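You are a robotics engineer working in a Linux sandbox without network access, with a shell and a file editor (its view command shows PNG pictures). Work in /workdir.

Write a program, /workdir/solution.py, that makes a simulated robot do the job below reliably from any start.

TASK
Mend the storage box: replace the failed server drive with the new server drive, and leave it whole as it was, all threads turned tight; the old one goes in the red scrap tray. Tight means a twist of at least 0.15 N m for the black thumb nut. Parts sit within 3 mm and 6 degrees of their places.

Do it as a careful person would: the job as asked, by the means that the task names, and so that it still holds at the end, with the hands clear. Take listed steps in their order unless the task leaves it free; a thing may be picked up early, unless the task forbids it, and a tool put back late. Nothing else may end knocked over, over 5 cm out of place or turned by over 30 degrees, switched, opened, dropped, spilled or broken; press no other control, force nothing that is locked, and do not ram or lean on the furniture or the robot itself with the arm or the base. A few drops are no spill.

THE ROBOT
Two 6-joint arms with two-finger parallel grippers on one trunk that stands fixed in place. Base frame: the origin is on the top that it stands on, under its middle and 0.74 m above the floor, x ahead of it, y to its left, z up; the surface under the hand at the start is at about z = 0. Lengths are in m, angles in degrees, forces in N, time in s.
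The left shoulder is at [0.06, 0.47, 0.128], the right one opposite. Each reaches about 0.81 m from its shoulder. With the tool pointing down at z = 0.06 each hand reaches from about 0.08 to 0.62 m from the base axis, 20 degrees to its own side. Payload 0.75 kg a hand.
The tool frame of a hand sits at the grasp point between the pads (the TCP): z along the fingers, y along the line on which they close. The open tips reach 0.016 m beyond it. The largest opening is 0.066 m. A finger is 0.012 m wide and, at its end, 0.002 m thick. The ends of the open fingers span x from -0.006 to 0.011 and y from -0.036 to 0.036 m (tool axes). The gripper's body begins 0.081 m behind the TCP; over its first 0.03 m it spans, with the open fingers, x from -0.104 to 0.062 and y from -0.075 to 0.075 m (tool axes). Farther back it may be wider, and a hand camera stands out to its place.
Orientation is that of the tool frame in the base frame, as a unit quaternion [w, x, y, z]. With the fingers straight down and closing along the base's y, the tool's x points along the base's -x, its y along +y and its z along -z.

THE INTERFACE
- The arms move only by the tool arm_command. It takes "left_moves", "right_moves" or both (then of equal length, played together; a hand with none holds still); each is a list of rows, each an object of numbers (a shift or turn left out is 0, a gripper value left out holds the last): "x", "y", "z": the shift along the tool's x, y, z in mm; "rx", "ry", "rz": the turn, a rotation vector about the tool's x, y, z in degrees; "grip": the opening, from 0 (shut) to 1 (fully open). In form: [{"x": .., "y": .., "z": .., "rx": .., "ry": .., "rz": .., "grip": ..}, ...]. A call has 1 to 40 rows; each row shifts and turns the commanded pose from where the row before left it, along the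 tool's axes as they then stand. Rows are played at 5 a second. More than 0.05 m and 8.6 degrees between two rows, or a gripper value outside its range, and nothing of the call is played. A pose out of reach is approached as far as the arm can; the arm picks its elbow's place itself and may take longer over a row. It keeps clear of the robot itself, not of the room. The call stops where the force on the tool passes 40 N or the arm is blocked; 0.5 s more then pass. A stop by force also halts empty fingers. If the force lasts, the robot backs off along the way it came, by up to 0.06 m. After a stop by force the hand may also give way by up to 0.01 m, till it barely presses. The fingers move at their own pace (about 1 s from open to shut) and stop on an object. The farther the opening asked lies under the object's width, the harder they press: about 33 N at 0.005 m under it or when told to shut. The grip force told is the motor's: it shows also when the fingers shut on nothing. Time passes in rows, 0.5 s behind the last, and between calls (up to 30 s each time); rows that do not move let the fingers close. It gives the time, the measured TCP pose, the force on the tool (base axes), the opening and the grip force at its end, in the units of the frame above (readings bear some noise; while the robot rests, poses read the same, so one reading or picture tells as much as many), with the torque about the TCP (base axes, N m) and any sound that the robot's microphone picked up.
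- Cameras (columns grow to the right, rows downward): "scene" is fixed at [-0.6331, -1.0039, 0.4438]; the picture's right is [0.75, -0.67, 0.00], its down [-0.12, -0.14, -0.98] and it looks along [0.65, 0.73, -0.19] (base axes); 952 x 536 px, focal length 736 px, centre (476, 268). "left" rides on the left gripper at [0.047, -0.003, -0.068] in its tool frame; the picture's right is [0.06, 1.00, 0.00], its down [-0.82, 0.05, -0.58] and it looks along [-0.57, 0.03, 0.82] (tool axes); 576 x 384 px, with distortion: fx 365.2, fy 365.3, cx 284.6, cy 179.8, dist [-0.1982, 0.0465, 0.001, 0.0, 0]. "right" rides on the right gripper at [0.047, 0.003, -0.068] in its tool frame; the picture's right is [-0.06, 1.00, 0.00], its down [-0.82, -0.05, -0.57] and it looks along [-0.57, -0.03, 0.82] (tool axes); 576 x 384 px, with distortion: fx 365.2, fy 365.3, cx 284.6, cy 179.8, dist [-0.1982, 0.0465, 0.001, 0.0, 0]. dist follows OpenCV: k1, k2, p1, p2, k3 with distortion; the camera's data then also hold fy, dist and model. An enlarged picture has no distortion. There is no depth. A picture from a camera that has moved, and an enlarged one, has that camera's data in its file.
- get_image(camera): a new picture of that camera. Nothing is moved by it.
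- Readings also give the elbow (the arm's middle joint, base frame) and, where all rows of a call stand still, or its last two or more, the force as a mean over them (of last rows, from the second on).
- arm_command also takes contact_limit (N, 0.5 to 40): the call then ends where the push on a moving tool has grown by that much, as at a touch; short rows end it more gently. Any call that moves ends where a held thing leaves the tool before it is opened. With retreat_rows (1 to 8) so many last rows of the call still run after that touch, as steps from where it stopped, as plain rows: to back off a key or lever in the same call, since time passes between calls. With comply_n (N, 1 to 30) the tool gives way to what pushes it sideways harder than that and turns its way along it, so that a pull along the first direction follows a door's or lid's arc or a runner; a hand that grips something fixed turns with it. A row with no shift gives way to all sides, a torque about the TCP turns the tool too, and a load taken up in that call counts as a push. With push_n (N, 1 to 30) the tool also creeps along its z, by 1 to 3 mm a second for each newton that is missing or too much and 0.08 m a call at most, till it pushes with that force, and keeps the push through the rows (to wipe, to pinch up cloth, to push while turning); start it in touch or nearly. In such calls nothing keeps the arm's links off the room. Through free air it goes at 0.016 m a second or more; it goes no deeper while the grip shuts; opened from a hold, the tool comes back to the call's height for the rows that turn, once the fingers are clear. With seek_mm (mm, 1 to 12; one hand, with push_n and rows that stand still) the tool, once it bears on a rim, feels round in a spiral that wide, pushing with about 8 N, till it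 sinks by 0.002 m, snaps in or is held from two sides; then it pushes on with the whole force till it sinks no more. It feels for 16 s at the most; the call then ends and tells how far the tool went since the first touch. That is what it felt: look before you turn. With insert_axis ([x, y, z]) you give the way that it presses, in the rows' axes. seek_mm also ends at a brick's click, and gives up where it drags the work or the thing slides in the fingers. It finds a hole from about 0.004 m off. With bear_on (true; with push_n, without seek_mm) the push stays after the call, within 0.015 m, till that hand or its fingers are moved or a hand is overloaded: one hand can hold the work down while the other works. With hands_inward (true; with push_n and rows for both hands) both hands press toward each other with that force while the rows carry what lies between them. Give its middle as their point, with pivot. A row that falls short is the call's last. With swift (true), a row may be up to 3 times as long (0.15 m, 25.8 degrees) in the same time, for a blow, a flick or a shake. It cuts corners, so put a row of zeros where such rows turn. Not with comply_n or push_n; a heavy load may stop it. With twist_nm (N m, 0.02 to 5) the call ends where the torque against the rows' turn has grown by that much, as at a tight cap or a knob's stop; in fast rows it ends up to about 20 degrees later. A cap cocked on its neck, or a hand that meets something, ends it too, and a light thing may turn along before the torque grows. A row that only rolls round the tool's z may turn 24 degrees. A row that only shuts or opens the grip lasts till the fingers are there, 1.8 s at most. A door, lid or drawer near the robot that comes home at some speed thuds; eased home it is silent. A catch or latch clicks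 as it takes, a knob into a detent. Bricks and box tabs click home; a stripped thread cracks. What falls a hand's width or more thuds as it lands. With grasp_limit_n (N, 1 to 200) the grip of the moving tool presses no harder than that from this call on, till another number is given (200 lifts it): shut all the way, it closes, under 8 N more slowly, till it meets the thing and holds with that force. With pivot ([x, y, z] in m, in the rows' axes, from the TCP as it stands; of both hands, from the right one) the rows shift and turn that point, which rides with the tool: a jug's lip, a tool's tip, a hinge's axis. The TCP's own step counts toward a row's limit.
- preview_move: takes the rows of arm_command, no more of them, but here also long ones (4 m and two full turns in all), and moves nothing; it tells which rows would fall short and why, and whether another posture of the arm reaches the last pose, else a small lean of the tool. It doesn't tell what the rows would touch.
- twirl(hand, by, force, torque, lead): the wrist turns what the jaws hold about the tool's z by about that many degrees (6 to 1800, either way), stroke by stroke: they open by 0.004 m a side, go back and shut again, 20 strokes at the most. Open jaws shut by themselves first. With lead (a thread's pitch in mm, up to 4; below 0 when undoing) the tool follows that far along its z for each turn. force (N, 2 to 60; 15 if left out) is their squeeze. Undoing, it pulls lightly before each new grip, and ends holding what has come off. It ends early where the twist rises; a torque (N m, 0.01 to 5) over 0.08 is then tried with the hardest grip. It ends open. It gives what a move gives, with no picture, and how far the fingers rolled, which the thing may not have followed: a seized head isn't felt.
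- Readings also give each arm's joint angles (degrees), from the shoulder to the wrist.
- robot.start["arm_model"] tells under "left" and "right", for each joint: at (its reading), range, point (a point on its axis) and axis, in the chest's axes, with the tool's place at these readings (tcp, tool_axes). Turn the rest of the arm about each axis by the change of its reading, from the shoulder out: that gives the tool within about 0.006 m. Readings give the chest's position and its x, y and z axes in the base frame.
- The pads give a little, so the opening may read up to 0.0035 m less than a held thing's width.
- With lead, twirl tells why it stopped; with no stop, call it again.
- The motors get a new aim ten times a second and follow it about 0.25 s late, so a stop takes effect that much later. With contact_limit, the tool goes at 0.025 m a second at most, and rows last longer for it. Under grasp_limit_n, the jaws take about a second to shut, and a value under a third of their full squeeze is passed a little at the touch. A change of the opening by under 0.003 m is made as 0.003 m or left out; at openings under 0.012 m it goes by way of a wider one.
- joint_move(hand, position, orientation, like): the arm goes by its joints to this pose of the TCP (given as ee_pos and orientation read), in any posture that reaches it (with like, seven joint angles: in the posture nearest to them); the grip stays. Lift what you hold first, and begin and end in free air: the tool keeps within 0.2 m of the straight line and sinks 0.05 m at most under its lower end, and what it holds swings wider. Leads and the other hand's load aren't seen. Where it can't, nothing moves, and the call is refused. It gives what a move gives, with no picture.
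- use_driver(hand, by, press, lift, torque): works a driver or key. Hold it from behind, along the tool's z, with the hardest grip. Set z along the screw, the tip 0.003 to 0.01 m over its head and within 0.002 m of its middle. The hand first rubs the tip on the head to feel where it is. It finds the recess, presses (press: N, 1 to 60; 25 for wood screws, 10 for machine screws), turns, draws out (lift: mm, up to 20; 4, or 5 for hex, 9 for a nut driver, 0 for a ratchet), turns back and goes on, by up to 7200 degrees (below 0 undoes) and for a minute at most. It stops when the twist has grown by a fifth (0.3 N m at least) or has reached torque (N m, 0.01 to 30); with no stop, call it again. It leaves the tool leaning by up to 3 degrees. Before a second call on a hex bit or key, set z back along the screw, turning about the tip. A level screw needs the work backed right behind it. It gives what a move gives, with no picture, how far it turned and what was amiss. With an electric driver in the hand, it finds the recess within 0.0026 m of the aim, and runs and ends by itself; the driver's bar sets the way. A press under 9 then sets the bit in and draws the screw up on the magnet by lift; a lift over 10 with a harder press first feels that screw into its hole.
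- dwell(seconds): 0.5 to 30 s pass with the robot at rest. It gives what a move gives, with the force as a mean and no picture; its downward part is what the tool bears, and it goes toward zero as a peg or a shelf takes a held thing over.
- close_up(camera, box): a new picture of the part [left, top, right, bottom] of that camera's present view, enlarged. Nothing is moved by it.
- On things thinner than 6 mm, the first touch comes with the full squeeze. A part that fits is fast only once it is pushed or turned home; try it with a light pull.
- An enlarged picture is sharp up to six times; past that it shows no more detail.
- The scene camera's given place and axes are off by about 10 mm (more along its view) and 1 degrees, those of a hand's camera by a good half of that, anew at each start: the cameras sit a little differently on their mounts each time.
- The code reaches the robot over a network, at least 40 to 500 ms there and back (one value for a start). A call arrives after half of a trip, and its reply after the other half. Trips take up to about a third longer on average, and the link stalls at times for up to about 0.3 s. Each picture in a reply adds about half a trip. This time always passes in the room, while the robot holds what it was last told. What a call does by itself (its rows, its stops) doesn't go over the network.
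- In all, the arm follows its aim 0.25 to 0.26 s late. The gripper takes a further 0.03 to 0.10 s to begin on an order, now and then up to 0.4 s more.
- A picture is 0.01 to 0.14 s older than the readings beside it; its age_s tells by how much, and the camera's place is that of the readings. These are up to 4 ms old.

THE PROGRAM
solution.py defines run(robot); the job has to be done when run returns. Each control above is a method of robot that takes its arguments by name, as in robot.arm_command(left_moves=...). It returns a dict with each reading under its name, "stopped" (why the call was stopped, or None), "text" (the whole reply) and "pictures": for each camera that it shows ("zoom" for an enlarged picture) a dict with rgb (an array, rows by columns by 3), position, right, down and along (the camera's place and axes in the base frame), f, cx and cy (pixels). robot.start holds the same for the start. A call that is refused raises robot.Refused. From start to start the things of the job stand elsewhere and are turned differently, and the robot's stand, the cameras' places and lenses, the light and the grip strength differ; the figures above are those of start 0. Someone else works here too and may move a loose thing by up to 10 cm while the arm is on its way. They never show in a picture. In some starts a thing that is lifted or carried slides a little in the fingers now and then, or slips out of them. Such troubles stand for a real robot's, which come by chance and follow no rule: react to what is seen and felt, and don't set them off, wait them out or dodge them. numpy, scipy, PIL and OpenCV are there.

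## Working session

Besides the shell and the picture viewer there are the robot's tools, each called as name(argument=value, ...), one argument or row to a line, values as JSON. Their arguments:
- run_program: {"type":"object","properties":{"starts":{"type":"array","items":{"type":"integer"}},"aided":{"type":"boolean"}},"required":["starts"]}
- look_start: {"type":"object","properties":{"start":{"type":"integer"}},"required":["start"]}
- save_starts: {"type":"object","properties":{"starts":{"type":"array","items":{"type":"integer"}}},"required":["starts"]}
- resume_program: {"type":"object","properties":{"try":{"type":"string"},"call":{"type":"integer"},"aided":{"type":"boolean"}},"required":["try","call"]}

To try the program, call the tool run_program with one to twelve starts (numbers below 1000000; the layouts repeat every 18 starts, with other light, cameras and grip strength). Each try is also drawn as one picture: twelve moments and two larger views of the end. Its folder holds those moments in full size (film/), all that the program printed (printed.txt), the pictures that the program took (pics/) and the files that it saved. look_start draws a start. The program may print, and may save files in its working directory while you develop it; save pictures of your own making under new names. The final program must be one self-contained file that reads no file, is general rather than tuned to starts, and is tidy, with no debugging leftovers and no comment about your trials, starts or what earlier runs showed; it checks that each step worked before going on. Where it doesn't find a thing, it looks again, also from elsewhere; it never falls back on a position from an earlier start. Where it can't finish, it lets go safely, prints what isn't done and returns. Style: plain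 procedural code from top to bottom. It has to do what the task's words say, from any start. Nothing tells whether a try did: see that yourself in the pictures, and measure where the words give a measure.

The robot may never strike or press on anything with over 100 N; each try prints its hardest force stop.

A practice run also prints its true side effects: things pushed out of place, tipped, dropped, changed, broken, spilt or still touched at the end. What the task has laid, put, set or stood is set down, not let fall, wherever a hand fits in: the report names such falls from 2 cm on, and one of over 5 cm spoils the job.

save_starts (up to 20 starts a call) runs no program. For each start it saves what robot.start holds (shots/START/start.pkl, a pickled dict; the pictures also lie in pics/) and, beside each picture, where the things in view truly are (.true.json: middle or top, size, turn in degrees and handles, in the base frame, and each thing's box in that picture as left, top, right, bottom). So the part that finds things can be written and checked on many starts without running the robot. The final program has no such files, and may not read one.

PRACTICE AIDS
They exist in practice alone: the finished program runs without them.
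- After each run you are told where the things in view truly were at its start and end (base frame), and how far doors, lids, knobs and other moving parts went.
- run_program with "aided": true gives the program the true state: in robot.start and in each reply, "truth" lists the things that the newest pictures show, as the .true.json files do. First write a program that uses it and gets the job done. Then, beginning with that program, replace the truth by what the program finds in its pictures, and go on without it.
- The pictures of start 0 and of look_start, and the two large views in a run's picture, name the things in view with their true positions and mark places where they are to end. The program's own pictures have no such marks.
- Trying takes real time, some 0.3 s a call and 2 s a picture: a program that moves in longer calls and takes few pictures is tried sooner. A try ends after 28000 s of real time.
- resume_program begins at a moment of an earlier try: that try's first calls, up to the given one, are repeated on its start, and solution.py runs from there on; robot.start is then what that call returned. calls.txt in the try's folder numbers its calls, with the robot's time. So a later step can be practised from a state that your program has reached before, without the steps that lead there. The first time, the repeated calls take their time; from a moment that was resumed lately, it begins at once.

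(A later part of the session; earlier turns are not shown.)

```bash
cd /workdir; wc -l dev/p*.py dev/devaid.py
```

```text
   128 dev/p1_geom.py
   115 dev/p2_model.py
   217 dev/p3_see.py
   152 dev/p4_filter.py
   177 dev/p5_move.py
   153 dev/p6_find.py
   101 dev/p6_lost.py
   259 dev/p7_plan.py
   541 dev/p8_skills.py
    93 dev/p9_job.py
    10 dev/plot.py
   213 dev/devaid.py
  2159 total
```

```bash
cd /workdir/dev; cat p1_geom.py p2_model.py
```

```text
"""Replace the failed drive of the storage box and put the box together again.

The hand cameras do all the finding. Every picture is matched against edge models of the parts, and a
Kalman filter keeps both the places of the parts and the errors of the arms' readings up to date.
Lengths are in metres and angles in degrees; small offsets are six numbers in millimetres and degrees.
"""
import itertools

import cv2
import numpy as np
from scipy.spatial.transform import Rotation

SIDE = {"left": 1, "right": -1}
OTHER = {"left": "right", "right": "left"}
UPPER_ARM, FOREARM, HAND, ELBOW_BEND = 0.30594, 0.3, 0.1998, 11.31
JOINT_LOW = np.array([-100, -95, 27, -150, 12, -171])
JOINT_HIGH = np.array([100, 66, 165, 150, 122, 171])
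ORIGIN = np.zeros(3)

S = {}  # all that the program knows during a run


class Trouble(Exception):
    """A step could not be done."""


# ---------------------------------------------------------------- geometry

def rot(vector):
    return cv2.Rodrigues(np.radians(np.asarray(vector, float)))[0]


def rotvec(R):
    return Rotation.from_matrix(R).as_rotvec(degrees=True)


def frame(place=ORIGIN, R=None):
    T = np.eye(4)
    T[:3, 3] = place
    if R is not None:
        T[:3, :3] = R
    return T


def flat(x, y, yaw, z=0.0):
    return frame([x, y, z], rot([0, 0, yaw]))


def inv(T):
    return frame(-T[:3, :3].T @ T[:3, 3], T[:3, :3].T)


def apply(T, points):
    return np.asarray(points, float) @ T[:3, :3].T + T[:3, 3]


def unit(v):
    return v / (np.linalg.norm(v, axis=-1, keepdims=True) + 1e-12)


def heading(T):
    return np.degrees(np.arctan2(T[1, 0], T[0, 0]))


def raised(T, height):
    return frame([0, 0, height]) @ T


def gap(A, B):
    """How far A lies from B, in base axes."""
    return np.r_[(A[:3, 3] - B[:3, 3]) * 1000, rotvec(A[:3, :3] @ B[:3, :3].T)]


def nudge(x, centre=ORIGIN):
    """The small motion x, turning about centre."""
    R = rot(x[3:])
    return frame(centre - R @ centre + np.asarray(x[:3]) / 1000, R)


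def offset(A, B, centre=ORIGIN):
    """The nudge that takes A to B, in A's axes."""
    M = inv(A) @ B
    return np.r_[(apply(M, centre) - centre) * 1000, rotvec(M[:3, :3])]


def between(A, B, share):
    turn = rotvec(A[:3, :3].T @ B[:3, :3])
    return frame(A[:3, 3] + share * (B[:3, 3] - A[:3, 3]), A[:3, :3] @ rot(share * turn))


def downward(place, yaw, lean=0.0):
    """A tool pose with the camera looking toward yaw; lean swings the wrist back to the camera's side."""
    return frame(place, rot([0, 0, yaw]) @ rot([0, -lean, 0]) @ np.diag([-1, 1, -1]))


def shoulder(hand):
    return np.array([0.06, 0.47 * SIDE[hand], 0.128])


def forward(hand, q):
    s = SIDE[hand]
    R = rot([0, 0, -s * q[0]])
    p = shoulder(hand) + R @ rot([0, q[1] + ELBOW_BEND, 0]) @ [0, 0, UPPER_ARM]
    R = R @ rot([0, q[1] + q[2], 0])
    p = p + R @ [0, 0, FOREARM]
    R = R @ rot([0, 0, -s * q[3]]) @ rot([0, q[4], 0]) @ rot([0, 0, -s * q[5]])
    return frame(p + R @ [0, 0, HAND], R)


def inverse(hand, T):
    """Joint angles, elbow up, for a tool pose; the arm is stretched toward a pose that is too far."""
    s = SIDE[hand]
    w = T[:3, 3] - HAND * T[:3, 2] - shoulder(hand)
    d = np.clip(np.linalg.norm(w), 0.05, UPPER_ARM + FOREARM - 1e-5)
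    base = -s * np.degrees(np.arctan2(w[1], w[0]))
    slope = np.degrees(np.arctan2(np.hypot(w[0], w[1]), w[2]))
    upper = slope - np.degrees(np.arccos((UPPER_ARM**2 + d * d - FOREARM**2) / (2 * UPPER_ARM * d)))
    fore = slope + np.degrees(np.arccos((FOREARM**2 + d * d - UPPER_ARM**2) / (2 * FOREARM * d)))
    M = (rot([0, 0, -s * base]) @ rot([0, fore, 0])).T @ T[:3, :3]
    wrist = np.degrees([-s * np.arctan2(M[1, 2], M[0, 2]), np.arccos(np.clip(M[2, 2], -1, 1)),
                        -s * np.arctan2(M[2, 1], -M[2, 0])])
    return np.r_[base, upper - ELBOW_BEND, fore - upper + ELBOW_BEND, wrist]


def joint_jacobian(hand, q):
    T = forward(hand, q)
    return np.array([gap(forward(hand, q + e), T) * 100 for e in np.eye(6) * 0.01]).T


# ---------------------------------------------------------------- models of the parts, in millimetres
# The box's frame: x along it, to the right for one who faces its front; y to its back; z up from the table.

TONE = {"hole": 0.0, "dark": 0.1, "blue": 0.4, "red": 0.4, "orange": 0.45, "grey": 0.5, "table": 0.6, "light": 0.9}
FINGER = np.array([[15.1, 26.3, -28], [8.6, -0.23, 15], [-2.7, 0.33, 16.4], [-16.7, 3.43, -33]]) / 1000
KNUCKLE = np.array([[-24, 5, -58], [-10, 60, -60], [22, 60, -50], [22, 45, -28]]) / 1000
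FIT_FLOOR = np.array([0.15, 0.15, 0.15, 0.08, 0.08, 0.08])  # no match is trusted further than this
DEPTH_FLOOR = 0.005  # nor, along the line of sight, further than this share of the distance
ROD = 0.09


def box(x0, x1, y0, y1, z0, z1, colour):
    return "box", np.array([min(x0, x1), min(y0, y1), z0, max(x0, x1), max(y0, y1), z1]) / 1000, colour


def lump(*sizes):
    """A box with rounded edges: it hides things, but its outline is too vague to measure by."""
    return ("lump",) + box(*sizes)[1:]


def cylinder(x, y, radius, z0, z1, colour):
    return "cylinder", np.array([x, y, radius, z0, z1]) / 1000, colour


def disc(x, y, radius, z, colour):
    return "disc", np.array([x, y, radius, z - 0.02, z + 0.02]) / 1000, colour


def shell(x, y, wall, height, floor, colour):
    return ([box(-x, x, (y - wall) * s, y * s, 0, height, colour) for s in BOTH]
            + [box((x - wall) * s, x * s, -y, y, 0, height, colour) for s in BOTH]
            + [box(1 - x, x - 1, 1 - y, y - 1, *floor, colour)])


def drive(stripe):
    return [box(-7.5, 7.5, -35, 35, 0, 100, "dark"), box(7.4, 7.55, -35, 35, 0, 99.9, "grey"),
            box(-6.1, 6.1, -31, 31, 99.9, 100.05, stripe)]


def gripper(opening):
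    y = 500 * opening
    fingers = [box(-x, x, -y - wide, y + wide, z0, z1, "dark") for x, wide, z0, z1 in ((24, 33, -81, -20), (14, 21, -20, 0), (11, 9, 0, 16))]
    rail, wrist = box(-42, 42, -75, 75, -115, -78, "dark"), box(-45, 45, -45, 45, -230, -115, "dark")
    return fingers + [rail, wrist, box(-108, -30, -30, 30, -165, -90, "dark"), box(25, 66, -22, 22, -100, -60, "dark")]


def shifted(solids, T):
    """The solids of a part that sits squarely at T."""
    moved = []
    for kind, g, colour in solids:
        if len(g) == 6:
            corners = apply(frame(T[:3, 3], np.round(T[:3, :3])), g.reshape(2, 3))
            moved.append((kind, np.r_[corners.min(0), corners.max(0)], colour))
        else:
            moved.append((kind, np.r_[apply(T, [g[0], g[1], 0])[:2], g[2], g[3:] + T[2, 3]], colour))
    return moved


def bounds(solid):
    g = solid[1]
    return g.reshape(2, 3) if len(g) == 6 else np.array([np.r_[g[:2] - g[2], g[3]], np.r_[g[:2] + g[2], g[4]]])


def lattice(solids, step):
    """Points that fill the solids, about a step apart."""
    return np.vstack([list(itertools.product(*[np.linspace(a, b, int((b - a) / step) + 2) for a, b in bounds(solid).T]))
                      for solid in solids])


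BOTH = (1, -1)
NUTS, BAYS = ("left nut", "right nut"), ("drive 1", "drive 2", "drive 3", "drive 4")
MODEL = {
    "chassis": [box(-109.8, 109.8, -51.7, 51.7, 0, 67.5, "dark")] + [cylinder(90 * s, 0, 2.5, 67.5, 156.5, "grey") for s in BOTH],
    "hood": shell(110, 52, 3, 83, (80, 83), "light") + [lump(-36, 36, -8, 8, 101, 112, "dark")]
            + [lump(24 * s, 36 * s, -7.5, 7.5, 83, 101, "dark") for s in BOTH],
    "bridge": [box(-100, 100, -26, 26, 0, 3, "light")]
              + [box(1.2 * s, 50.6 * s, -24.8, 24.8, 3, 17.5, "dark") for s in BOTH]
              + [disc(26 * s, 0, 5.3, 17.6, "light") for s in BOTH] + [cylinder(90 * s, 0, 7.9, 3, 18, "light") for s in BOTH],
    "bar": [box(-100, 100, -12, 12, 2, 14, "orange"), lump(-78, 78, -12, 12, 0, 2, "dark")],
    "tray": shell(70, 85, 5, 35, (0, 4), "red"),
    "holder": [box(-22, 22, -50, 50, 0, 4, "dark"), box(-12, 12, -40, 40, 4, 30, "dark")],
    "old drive": drive("red"),
    **{name: drive("blue") for name in BAYS + ("new drive",)},
    **{name: [cylinder(0, 0, 11.9, 3, 15, "dark"), cylinder(0, 0, 7.5, 0, 3, "dark"), disc(0, 0, 2.5, 0, "hole")] for name in NUTS},
}
SEAT = {"hood": frame([0, 0, 0.068]), "bridge": frame([0, 0, 0.130]), "bar": frame([0, 0, 0.116]),
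        "left nut": frame([-ROD, 0, 0.151]), "right nut": frame([ROD, 0, 0.151]),
        **{name: frame([0.036 * k - 0.054, 0, 0.016]) for k, name in enumerate(BAYS)}}

FULL_OPENING = 0.066
GRIPPER, FOREARM_SHAPE = gripper(FULL_OPENING), [box(-35, 35, -35, 35, -300, 30, "dark")]
GRIPPER_POINTS, FOREARM_POINTS = lattice(GRIPPER, 0.03), lattice(FOREARM_SHAPE, 0.04)

# How each part is taken: the grasp point's height over its foot, the tool's turns and leans, how far aside of the middle
# it may be held at need, the opening before the grip, the width in it, and the lift that frees the part from the box.
GRIP = {
    "hood": dict(height=0.103, turns=(0, 180), leans=(0, 10, 20, 30, -10), aside=0, opening=0.045, width=0.0147, lift=0.10),
    "bridge": dict(height=0.0195, turns=(0, 180), leans=(0, 10, -10), aside=0.026, opening=0.066, width=0.05, lift=0.04),
    "bar": dict(height=0.0185, turns=(0, 180), leans=(0, 10, -10), aside=0.06, opening=0.04, width=0.023, lift=0.055),
    **{name: dict(height=0.096, turns=(90, -90), leans=(0, 10, 20, 30, -10), aside=0, opening=0.024, width=0.0145, lift=0.11)
       for name in ("old drive", "new drive")},
    **{name: dict(height=0.0195, turns=range(0, 360, 30), leans=(0,), aside=0, opening=0.04, width=0.022, lift=0.02)
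       for name in NUTS},
}
PAD = 0.01  # how far beyond the TCP the pads bear on a part
FULL_TRAY = [box(-45, 45, -70, 70, 0, 105, "red")]  # the room that the old drive may take up in the tray
OPEN_POINTS = {name: lattice(gripper(grip["opening"]), 0.025) for name, grip in GRIP.items()}
ON_RODS = {"bar": 0.039, "bridge": 0.027, "hood": 0.008}  # how far over its seat each would lie on the rods' tips
STROKE, PITCH, TIGHT = 300, 0.0008, 0.235  # the twist aimed at has a margin over the 0.15 N m asked for

SLACK = np.array([0.04, 0.03, 0.04, 0.1, 0.07, 0.1])
STIFFNESS = np.array([0.75, 4.4, 3.6, 0.9, 1.9, 0.31])
FIXED, SEATED = np.zeros(6), np.array([0.4, 0.4, 0.2, 0.1, 0.1, 0.2])
AREA, CELL, HIGHEST = np.array([[-0.15, -1.0], [0.75, 1.0]]), 0.005, 0.28
```

```bash
cd /workdir/dev; cat p3_see.py p4_filter.py
```

```text
# ---------------------------------------------------------------- matching models to pictures

def project(pic, points):
    x, y = points[..., 0] / points[..., 2], points[..., 1] / points[..., 2]
    if pic.get("dist") is not None:
        k1, k2, p1, p2 = pic["dist"][:4]
        r2 = x * x + y * y
        g = 1 + k1 * r2 + k2 * r2 * r2
        x, y = x * g + 2 * p1 * x * y + p2 * (r2 + 2 * x * x), y * g + p1 * (r2 + 2 * y * y) + 2 * p2 * x * y
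    return np.stack([pic["f"] * x + pic["cx"], pic.get("fy", pic["f"]) * y + pic["cy"]], -1)


def in_view(pic, points, border=3):
    """The pixels of points given in camera axes, and which of them the picture shows."""
    ahead = (points[..., 2] > 0.02) & (np.hypot(points[..., 0], points[..., 1]) < 1.3 * points[..., 2])
    u = project(pic, np.where(ahead[..., None], points, [0, 0, 1.0]))
    size = np.array(pic["rgb"].shape[1::-1])
    seen = ahead & (u > border).all(-1) & (u < size - 1 - border).all(-1)
    u = np.clip(u, 0, size - 1)
    if "hidden" in pic:
        seen &= pic["hidden"][u[..., 1].astype(int), u[..., 0].astype(int)] == 0
    return u, seen


def cast(solids, eye, rays):
    """Where rays from eye first meet the solids, with the number of the solid and the face that they meet."""
    reach, which, face = np.full(len(rays), np.inf), np.full(len(rays), -1), np.full(len(rays), -1)
    rays = np.where(np.abs(rays) < 1e-9, 1e-9, rays)
    for k, (_, g, _) in enumerate(solids):
        if len(g) == 6:
            a, b = (g[:3] - eye) / rays, (g[3:] - eye) / rays
            near = np.minimum(a, b)
            enter, leave, side = near.max(1), np.maximum(a, b).min(1), near.argmax(1)
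        else:
            e = eye[:2] - g[:2]
            square, along = rays[:, 0]**2 + rays[:, 1]**2, rays[:, :2] @ e
            root = along * along - square * (e @ e - g[2]**2)
            half = np.sqrt(np.maximum(root, 0))
            a, b = (g[3] - eye[2]) / rays[:, 2], (g[4] - eye[2]) / rays[:, 2]
            cap, wall = np.minimum(a, b), (-along - half) / square
            enter, side = np.maximum(cap, wall), np.where(cap > wall, 2, 3)
            leave = np.where(root > 0, np.minimum(np.maximum(a, b), (half - along) / square), -np.inf)
        hit = (enter < leave) & (enter > 0) & (enter < reach)
        reach[hit], which[hit], face[hit] = enter[hit], k, side[hit]
    return reach, which, face


def tones(solids):
    return np.array([TONE[colour] for _, _, colour in solids] + [TONE["table"]])


def outline(solids, eye, focal):
    """Points about five pixels apart along all edges of the solids, and their directions."""
    points, ways = [], []

    def count(middle, length, least):
        return int(np.clip(length * focal / max(np.linalg.norm(middle - eye), 0.04) / 5, least, 150))

    def add_line(p, q):
        n = count((p + q) / 2, np.linalg.norm(q - p), 1)
        points.append(p + np.outer((np.arange(n) + 0.5) / n, q - p))
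        ways.append(np.tile(unit(q - p), (n, 1)))

    for kind, g, _ in solids:
        if kind == "box":
            for a, i, j in itertools.product(range(3), (0, 3), (0, 3)):
                p = g[:3].copy()
                p[a - 1], p[a - 2] = g[(a - 1) % 3 + i], g[(a - 2) % 3 + j]
                add_line(p, p + np.eye(3)[a] * (g[a + 3] - g[a]))
        for z in {"cylinder": g[3:], "disc": g[4:]}.get(kind, ()):
            t = np.linspace(0, 2 * np.pi, count(np.r_[g[:2], z], 8 * g[2], 10), endpoint=False)
            points.append(np.c_[g[0] + g[2] * np.cos(t), g[1] + g[2] * np.sin(t), 0 * t + z])
            ways.append(np.c_[-np.sin(t), np.cos(t), 0 * t])
        if kind == "cylinder":
            e = eye[:2] - g[:2]
            for s in (1, -1):
                t = np.arctan2(e[1], e[0]) + s * np.arccos(min(1, g[2] / np.linalg.norm(e)))
                flank = g[:2] + g[2] * np.array([np.cos(t), np.sin(t)])
                add_line(np.r_[flank, g[3]], np.r_[flank, g[4]])
    return np.vstack(points), np.vstack(ways)


def pixels(pic, T, points, ways):
    """The pixels of edge points, and the directions across the edges."""
    u = project(pic, apply(T, points))
    t = unit(project(pic, apply(T, points + 1e-4 * ways)) - u)
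    return u, np.c_[-t[:, 1], t[:, 0]]


def visible_edges(pic, solids, T, others):
    """The edge points that should show, with the sense of their contrast and their weight."""
    eye = inv(T)[:3, 3]
    points, ways = outline(solids, eye, pic["f"])
    seen = in_view(pic, apply(T, points))[1]
    points, ways = points[seen], ways[seen]
    Q = apply(T, points)
    across = np.c_[pixels(pic, T, points, ways)[1], 0 * Q[:, 0]] * Q[:, 2:] * 1.2 / pic["f"]
    rays = np.vstack([Q, Q - across, Q + across])
    reach, which, face = cast(solids, eye, rays @ T[:3, :3])
    tone = tones(solids)[which]
    for more, pose in others:
        reach2, which, face2 = cast(more, inv(pose)[:3, 3], rays @ pose[:3, :3])
        hit = reach2 < reach
        reach[hit], tone[hit], face[hit] = reach2[hit], tones(more)[which[hit]], face2[hit] + 10
    depth = (np.minimum(reach, 99).reshape(3, -1) - 1) * np.linalg.norm(Q, axis=1)
    contrast, face = np.diff(tone.reshape(3, -1)[1:], axis=0)[0], face.reshape(3, -1)
    keep = (depth[0] > -0.0003) & ((contrast != 0) | (face[1] != face[2]) | (np.abs(depth[1] - depth[2]) > 0.004))
    weight = np.where(contrast != 0, 1, 0.3) * np.linalg.norm(np.cross(ways, unit(points - eye)), axis=1)
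    return points[keep], ways[keep], (np.sign(contrast) * (np.abs(contrast) > 0.33))[keep], weight[keep]


def edge_strength(pic, u, normals, sense, reach):
    """The strength of an edge at each half pixel along the normals."""
    if "channels" not in pic:
        r, g, b = cv2.split(cv2.GaussianBlur(pic["rgb"].astype(np.float32), (0, 0), 0.7))
        pic["channels"] = np.dstack([0.299 * r + 0.587 * g + 0.114 * b, g - (r + b) / 2, 0.7 * (r - b)])
    steps = np.arange(-reach - 1, reach + 1.01, 0.5)
    profile = 0
    for along in (-1.5, 0, 1.5):
        start = u + along * np.c_[normals[:, 1], -normals[:, 0]]
        xy = (start[:, None] + steps[None, :, None] * normals[:, None]).astype(np.float32)
        profile = profile + cv2.remap(pic["channels"], xy, None, cv2.INTER_CUBIC, borderMode=cv2.BORDER_REPLICATE) / 3
    slope = profile[:, 2:] - profile[:, :-2]
    return steps[1:-1], np.linalg.norm(slope, axis=2) * (slope[..., 0] * sense[:, None] >= 0)


def edge_candidates(pic, u, normals, sense, reach):
    """The places and the worth of the four strongest edges along each normal."""
    steps, strength = edge_strength(pic, u, normals, sense, reach)
    a, b, c = strength[:, :-2], strength[:, 1:-1], strength[:, 2:]
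    peak = np.where((b > a) & (b >= c) & (b > 2.5), b, 0)
    place = steps[1:-1] + 0.25 * (a - c) / np.minimum(a - 2 * b + c, -1e-6)
    best = np.argsort(-peak, axis=1)[:, :4]
    peak, place = np.take_along_axis(peak, best, 1), np.take_along_axis(place, best, 1)
    return np.where(peak > 0, place, 0), peak**2 / (peak**2 + 64)


def edge_jacobian(pic, T, points, normals, centre):
    u = project(pic, apply(T, points))
    moved = [project(pic, apply(T @ nudge(e, centre), points)) for e in np.eye(6) * 1e-3]
    return u, ((np.array(moved) - u) * normals).sum(2).T * 1e3


def coarse_match(pic, edges, T, centre, doubt):
    """Of many poses that the doubt allows, the one whose edges best meet those of the picture."""
    points, ways, sense, weight = edges
    u, normals = pixels(pic, T, points, ways)
    J = edge_jacobian(pic, T, points, normals, centre)[1] @ np.linalg.cholesky(doubt)
    _, spread, axes = np.linalg.svd(J / np.sqrt(len(J)), full_matrices=False)
    reach = int(min(4 * np.linalg.norm(spread) + 4, 90))
    steps, strength = edge_strength(pic, u, normals, sense, reach)
    strength = (strength**2 / (strength**2 + 150)).astype(np.float32)
    rng, rows = np.random.default_rng(0), np.arange(len(u))
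    best, scatter = np.zeros((1, 6)), np.full(6, 1.3)
    for blur in np.geomspace(max(spread[0] / 4, 1.5), 1.2, 4):
        smooth = cv2.GaussianBlur(strength, (int(blur * 6) * 2 + 1, 1), blur * 2) * weight[:, None]
        tries = np.vstack([best, best[rng.integers(len(best), size=2500)] + rng.normal(size=(2500, 6)) * scatter @ axes])
        column = np.clip(np.round((tries @ J.T - steps[0]) * 2).astype(int), 0, len(steps) - 1)
        worth = smooth[rows, column].sum(1) * (1 - 0.004 * (tries**2).sum(1))
        best, scatter = tries[np.argsort(-worth)[:25]], np.minimum(0.8, 1.2 * blur / (spread + 1e-6))
    return T @ nudge(np.linalg.cholesky(doubt) @ best[0], centre)


def match(pic, edges_at, expected, centre, doubt):
    """Fit a model's edges to a picture, starting from its expected pose in camera axes."""
    T, prior = expected, np.linalg.inv(doubt)
    edges = edges_at(T)
    if len(edges[0]) < 12:
        return None
    T = coarse_match(pic, edges, T, centre, doubt)
    for reach, width in ((8, 2.5), (4, 1.3), (3, 0.7)):
        points, ways, sense, weight = edges_at(T)
        if len(points) < 12:
            return None
        start, normals = pixels(pic, T, points, ways)
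        places, worth = edge_candidates(pic, start, normals, sense, reach)
        for _ in range(5):
            u, J = edge_jacobian(pic, T, points, normals, centre)
            miss = places - ((u - start) * normals).sum(1)[:, None]
            chance = worth * np.exp(-0.5 * (miss / width)**2)
            share = chance / (chance.sum(1, keepdims=True) + 0.15) * weight[:, None] / (6 * width**2)
            info, pull = (J.T * share.sum(1)) @ J, J.T @ (share * miss).sum(1)
            step = np.linalg.solve(info + prior, pull - prior @ offset(expected, T, centre))
            last, T = T, T @ nudge(step, centre)
    good = chance.max(1) > 0.15
    telling = weight[:, None] * J[:, :2]**2  # how much each point tells of the place along the model's x and y
    spare = 2 * telling.max(0) + 1e-9
    return {"pose": last, "info": info, "pull": pull, "score": good @ weight / weight.sum(), "count": good @ weight,
            "pixels": u, "good": good,
            "each way": ((good @ telling + spare) / (telling.sum(0) + spare)).min()}


def finger_edges(pic, T, width):
    points, ways, sense = [], [], []
    for s in (1, -1):
        corners = FINGER * [1, s, 1] + [0, s * width / 2, 0]
        for p, q, shares in zip(corners, corners[1:], ((0.3, 0.95, 30), (0.2, 0.8, 8), (0.05, 0.95, 40))):
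            points.append(p + np.outer(np.linspace(*shares), q - p))
            ways.append(np.tile(unit(q - p), (shares[2], 1)))
            sense.append(np.full(shares[2], s))
    points, ways, sense = np.vstack(points), np.vstack(ways), np.concatenate(sense)
    seen = in_view({k: v for k, v in pic.items() if k != "hidden"}, apply(T, points))[1]
    return points[seen], ways[seen], sense[seen], np.ones(seen.sum())


def finger_mask(pic, T, width):
    mask = np.zeros(pic["rgb"].shape[:2], np.uint8)
    corners = np.vstack([FINGER, KNUCKLE, FINGER[:1]])
    rim = np.vstack([np.linspace(p, q, 12) for p, q in zip(corners, corners[1:])])
    for s in (1, -1):
        Q = apply(T, rim * [1, s, 1] + [0, s * width / 2, 0])
        Q[:, 2] = np.maximum(Q[:, 2], np.hypot(Q[:, 0], Q[:, 1]) / 1.5)
        cv2.fillPoly(mask, [np.round(project(pic, Q)).astype(np.int32)], 1)
    grow = 2 * int(pic["f"] / 73) + 1
    return cv2.dilate(mask, np.ones((grow, grow), np.uint8))


# ---------------------------------------------------------------- the filter
# Its blocks: for each arm the joints' offsets, their slack, their sag and the camera's mounting;
# for each part a nudge of its pose, which is given relative to its owner (a part, a hand or the table).

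def add_block(name, spread, mean=0.0):
    """Start a block of the filter afresh."""
    if name not in S["block"]:
        S["block"][name] = np.arange(len(S["x"]), len(S["x"]) + 6)
        S["x"], S["P"] = np.pad(S["x"], (0, 6)), np.pad(S["P"], (0, 6))
    k = S["block"][name]
    S["P"][k], S["P"][:, k], S["x"][k] = 0, 0, mean
    loosen(name, spread)


def loosen(name, spread):
    k = S["block"][name]
    S["P"][k, k] += np.square(spread)


def value(name):
    return S["x"][S["block"][name]]


def put(name, pose, spread, owner=None):
    """Enter a part at a pose relative to its owner."""
    add_block(name, spread)
    S["parts"][name] = {"pose": pose, "owner": owner}


def joint_error(hand, q):
    lever = np.sin(np.radians([0, q[1] + ELBOW_BEND, q[1] + q[2], 0, q[1] + q[2] + q[4], 0]))
    return value(hand + " offset") + value(hand + " slack") + value(hand + " sag") * lever


def where(name):
    """The believed pose of a part, of a hand, or of a hand's camera, in the base frame."""
    if name is None:
        return np.eye(4)
    if name in SIDE:
        q = S[name]["q"]
        return forward(name, q + joint_error(name, q))
    if name.endswith(" camera"):
        hand = name.split()[0]
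        return where(hand) @ S[hand]["mount"] @ nudge(value(name))
    part = S["parts"][name]
    return where(part["owner"]) @ part["pose"] @ nudge(value(name))


def blocks_of(name):
    if name is None:
        return set()
    if name in SIDE:
        return {name + " offset", name + " slack", name + " sag"}
    return {name} | blocks_of(name.split()[0] if name.endswith(" camera") else S["parts"][name]["owner"])


def relative(base, name, centre=ORIGIN):
    """The pose of name in base's axes, and its derivative by the filter's state."""
    T = inv(where(base)) @ where(name)
    J = np.zeros((6, len(S["x"])))
    for block in blocks_of(base) ^ blocks_of(name):
        for k in S["block"][block]:
            S["x"][k] += 1e-3
            J[:, k] = offset(T, inv(where(base)) @ where(name), centre) * 1e3
            S["x"][k] -= 1e-3
    return T, J


def absorb(base, name, centre, pose, info, pull=np.zeros(6)):
    """Take in a measurement of name in base's axes: a pose, its information and the fit's remaining pull."""
    before, P = S["x"].copy(), S["P"]
    for _ in range(3):
        T, J = relative(base, name, centre)
        gain = P @ J.T @ np.linalg.inv(np.eye(6) + info @ J @ P @ J.T)
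        S["x"] = before + gain @ (pull + info @ (offset(T, pose, centre) + J @ (S["x"] - before)))
    P = P - gain @ info @ J @ P
    S["P"] = (P + P.T) / 2


def hand_to(name, owner, spread):
    """Give a part another owner, where it stands."""
    T, J = relative(owner, name)
    k = S["block"][name]
    change = np.eye(len(S["x"]))
    change[k] = J
    S["P"], S["x"][k] = change @ S["P"] @ change.T, 0
    S["parts"][name] = {"pose": T, "owner": owner}
    loosen(name, spread)


def mask_picture(pic):
    """Mark what the fingers hide and what glare has wiped out."""
    hand = pic["hand"]
    glare = cv2.erode((pic["rgb"].min(2) > 248).astype(np.uint8), np.ones((5, 5)))
    pic["hidden"] = glare | finger_mask(pic, inv(where(hand + " camera")) @ where(hand), S[hand]["width"])


def picture(hand, box=None):
    if box is None:
        pic = dict(S["robot"].get_image(camera=hand)["pictures"][hand])
    else:
        pic = dict(S["robot"].close_up(camera=hand, box=[int(b) for b in box])["pictures"]["zoom"])
    pic.update(hand=hand, q=S[hand]["q"], eye=inv(where(hand + " camera")))
    mask_picture(pic)
    return pic


def measure(pic, name, edges_at, centre, least, each_way=0.0):
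    """Match a model and, if enough of its edges show, also along each of its two axes, let the filter learn from it."""
    camera = pic["hand"] + " camera"
    T, J = relative(camera, name, centre)
    found = match(pic, edges_at, T, centre, 1.5 * J @ S["P"] @ J.T + np.diag(FIT_FLOOR**2 * 4))
    if found is None or found["score"] < least or found["each way"] < each_way:
        return None
    depth = np.r_[DEPTH_FLOOR * 1000 * (centre - inv(T)[:3, 3]), 0, 0, 0]
    soften = np.linalg.inv(np.eye(6) + found["info"] @ (np.diag(FIT_FLOOR**2) + np.outer(depth, depth)))
    absorb(camera, name, centre, found["pose"], soften @ found["info"], soften @ found["pull"])
    return found


def see_fingers(pic):
    hand = pic["hand"]
    found = measure(pic, hand, lambda T: finger_edges(pic, T, S[hand]["width"]), ORIGIN, 0.6)
    mask_picture(pic)
    return found


def riders(name):
    """The parts that sit in their places on a part, or that a hand holds."""
    return [n for n, part in S["parts"].items() if part["owner"] == name]


def assembly(name):
    return MODEL[name] + [solid for n in riders(name) for solid in shifted(MODEL[n], inv(where(name)) @ where(n))]


def surroundings(hand, eye, name):
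    """All that may hide a part from a hand's camera, or lie behind it."""
    others = [(MODEL[n], eye @ where(n)) for n, part in S["parts"].items() if name not in (n, part["owner"])]
    return others + [(GRIPPER, eye @ where(OTHER[hand]))]


def see(pic, name, least=0.65):
    """Match a part, with all that sits in place on it, to a picture."""
    eye = inv(where(pic["hand"] + " camera"))
    solids, others = assembly(name), surroundings(pic["hand"], eye, name)
    points = visible_edges(pic, solids, eye @ where(name), others)[0]
    if len(points) < 12:
        return None
    loose = S["parts"][name]["owner"] is None and name != "chassis"
    return measure(pic, name, lambda T: visible_edges(pic, solids, T, others), points.mean(0), least, 0.35 * loose)
```

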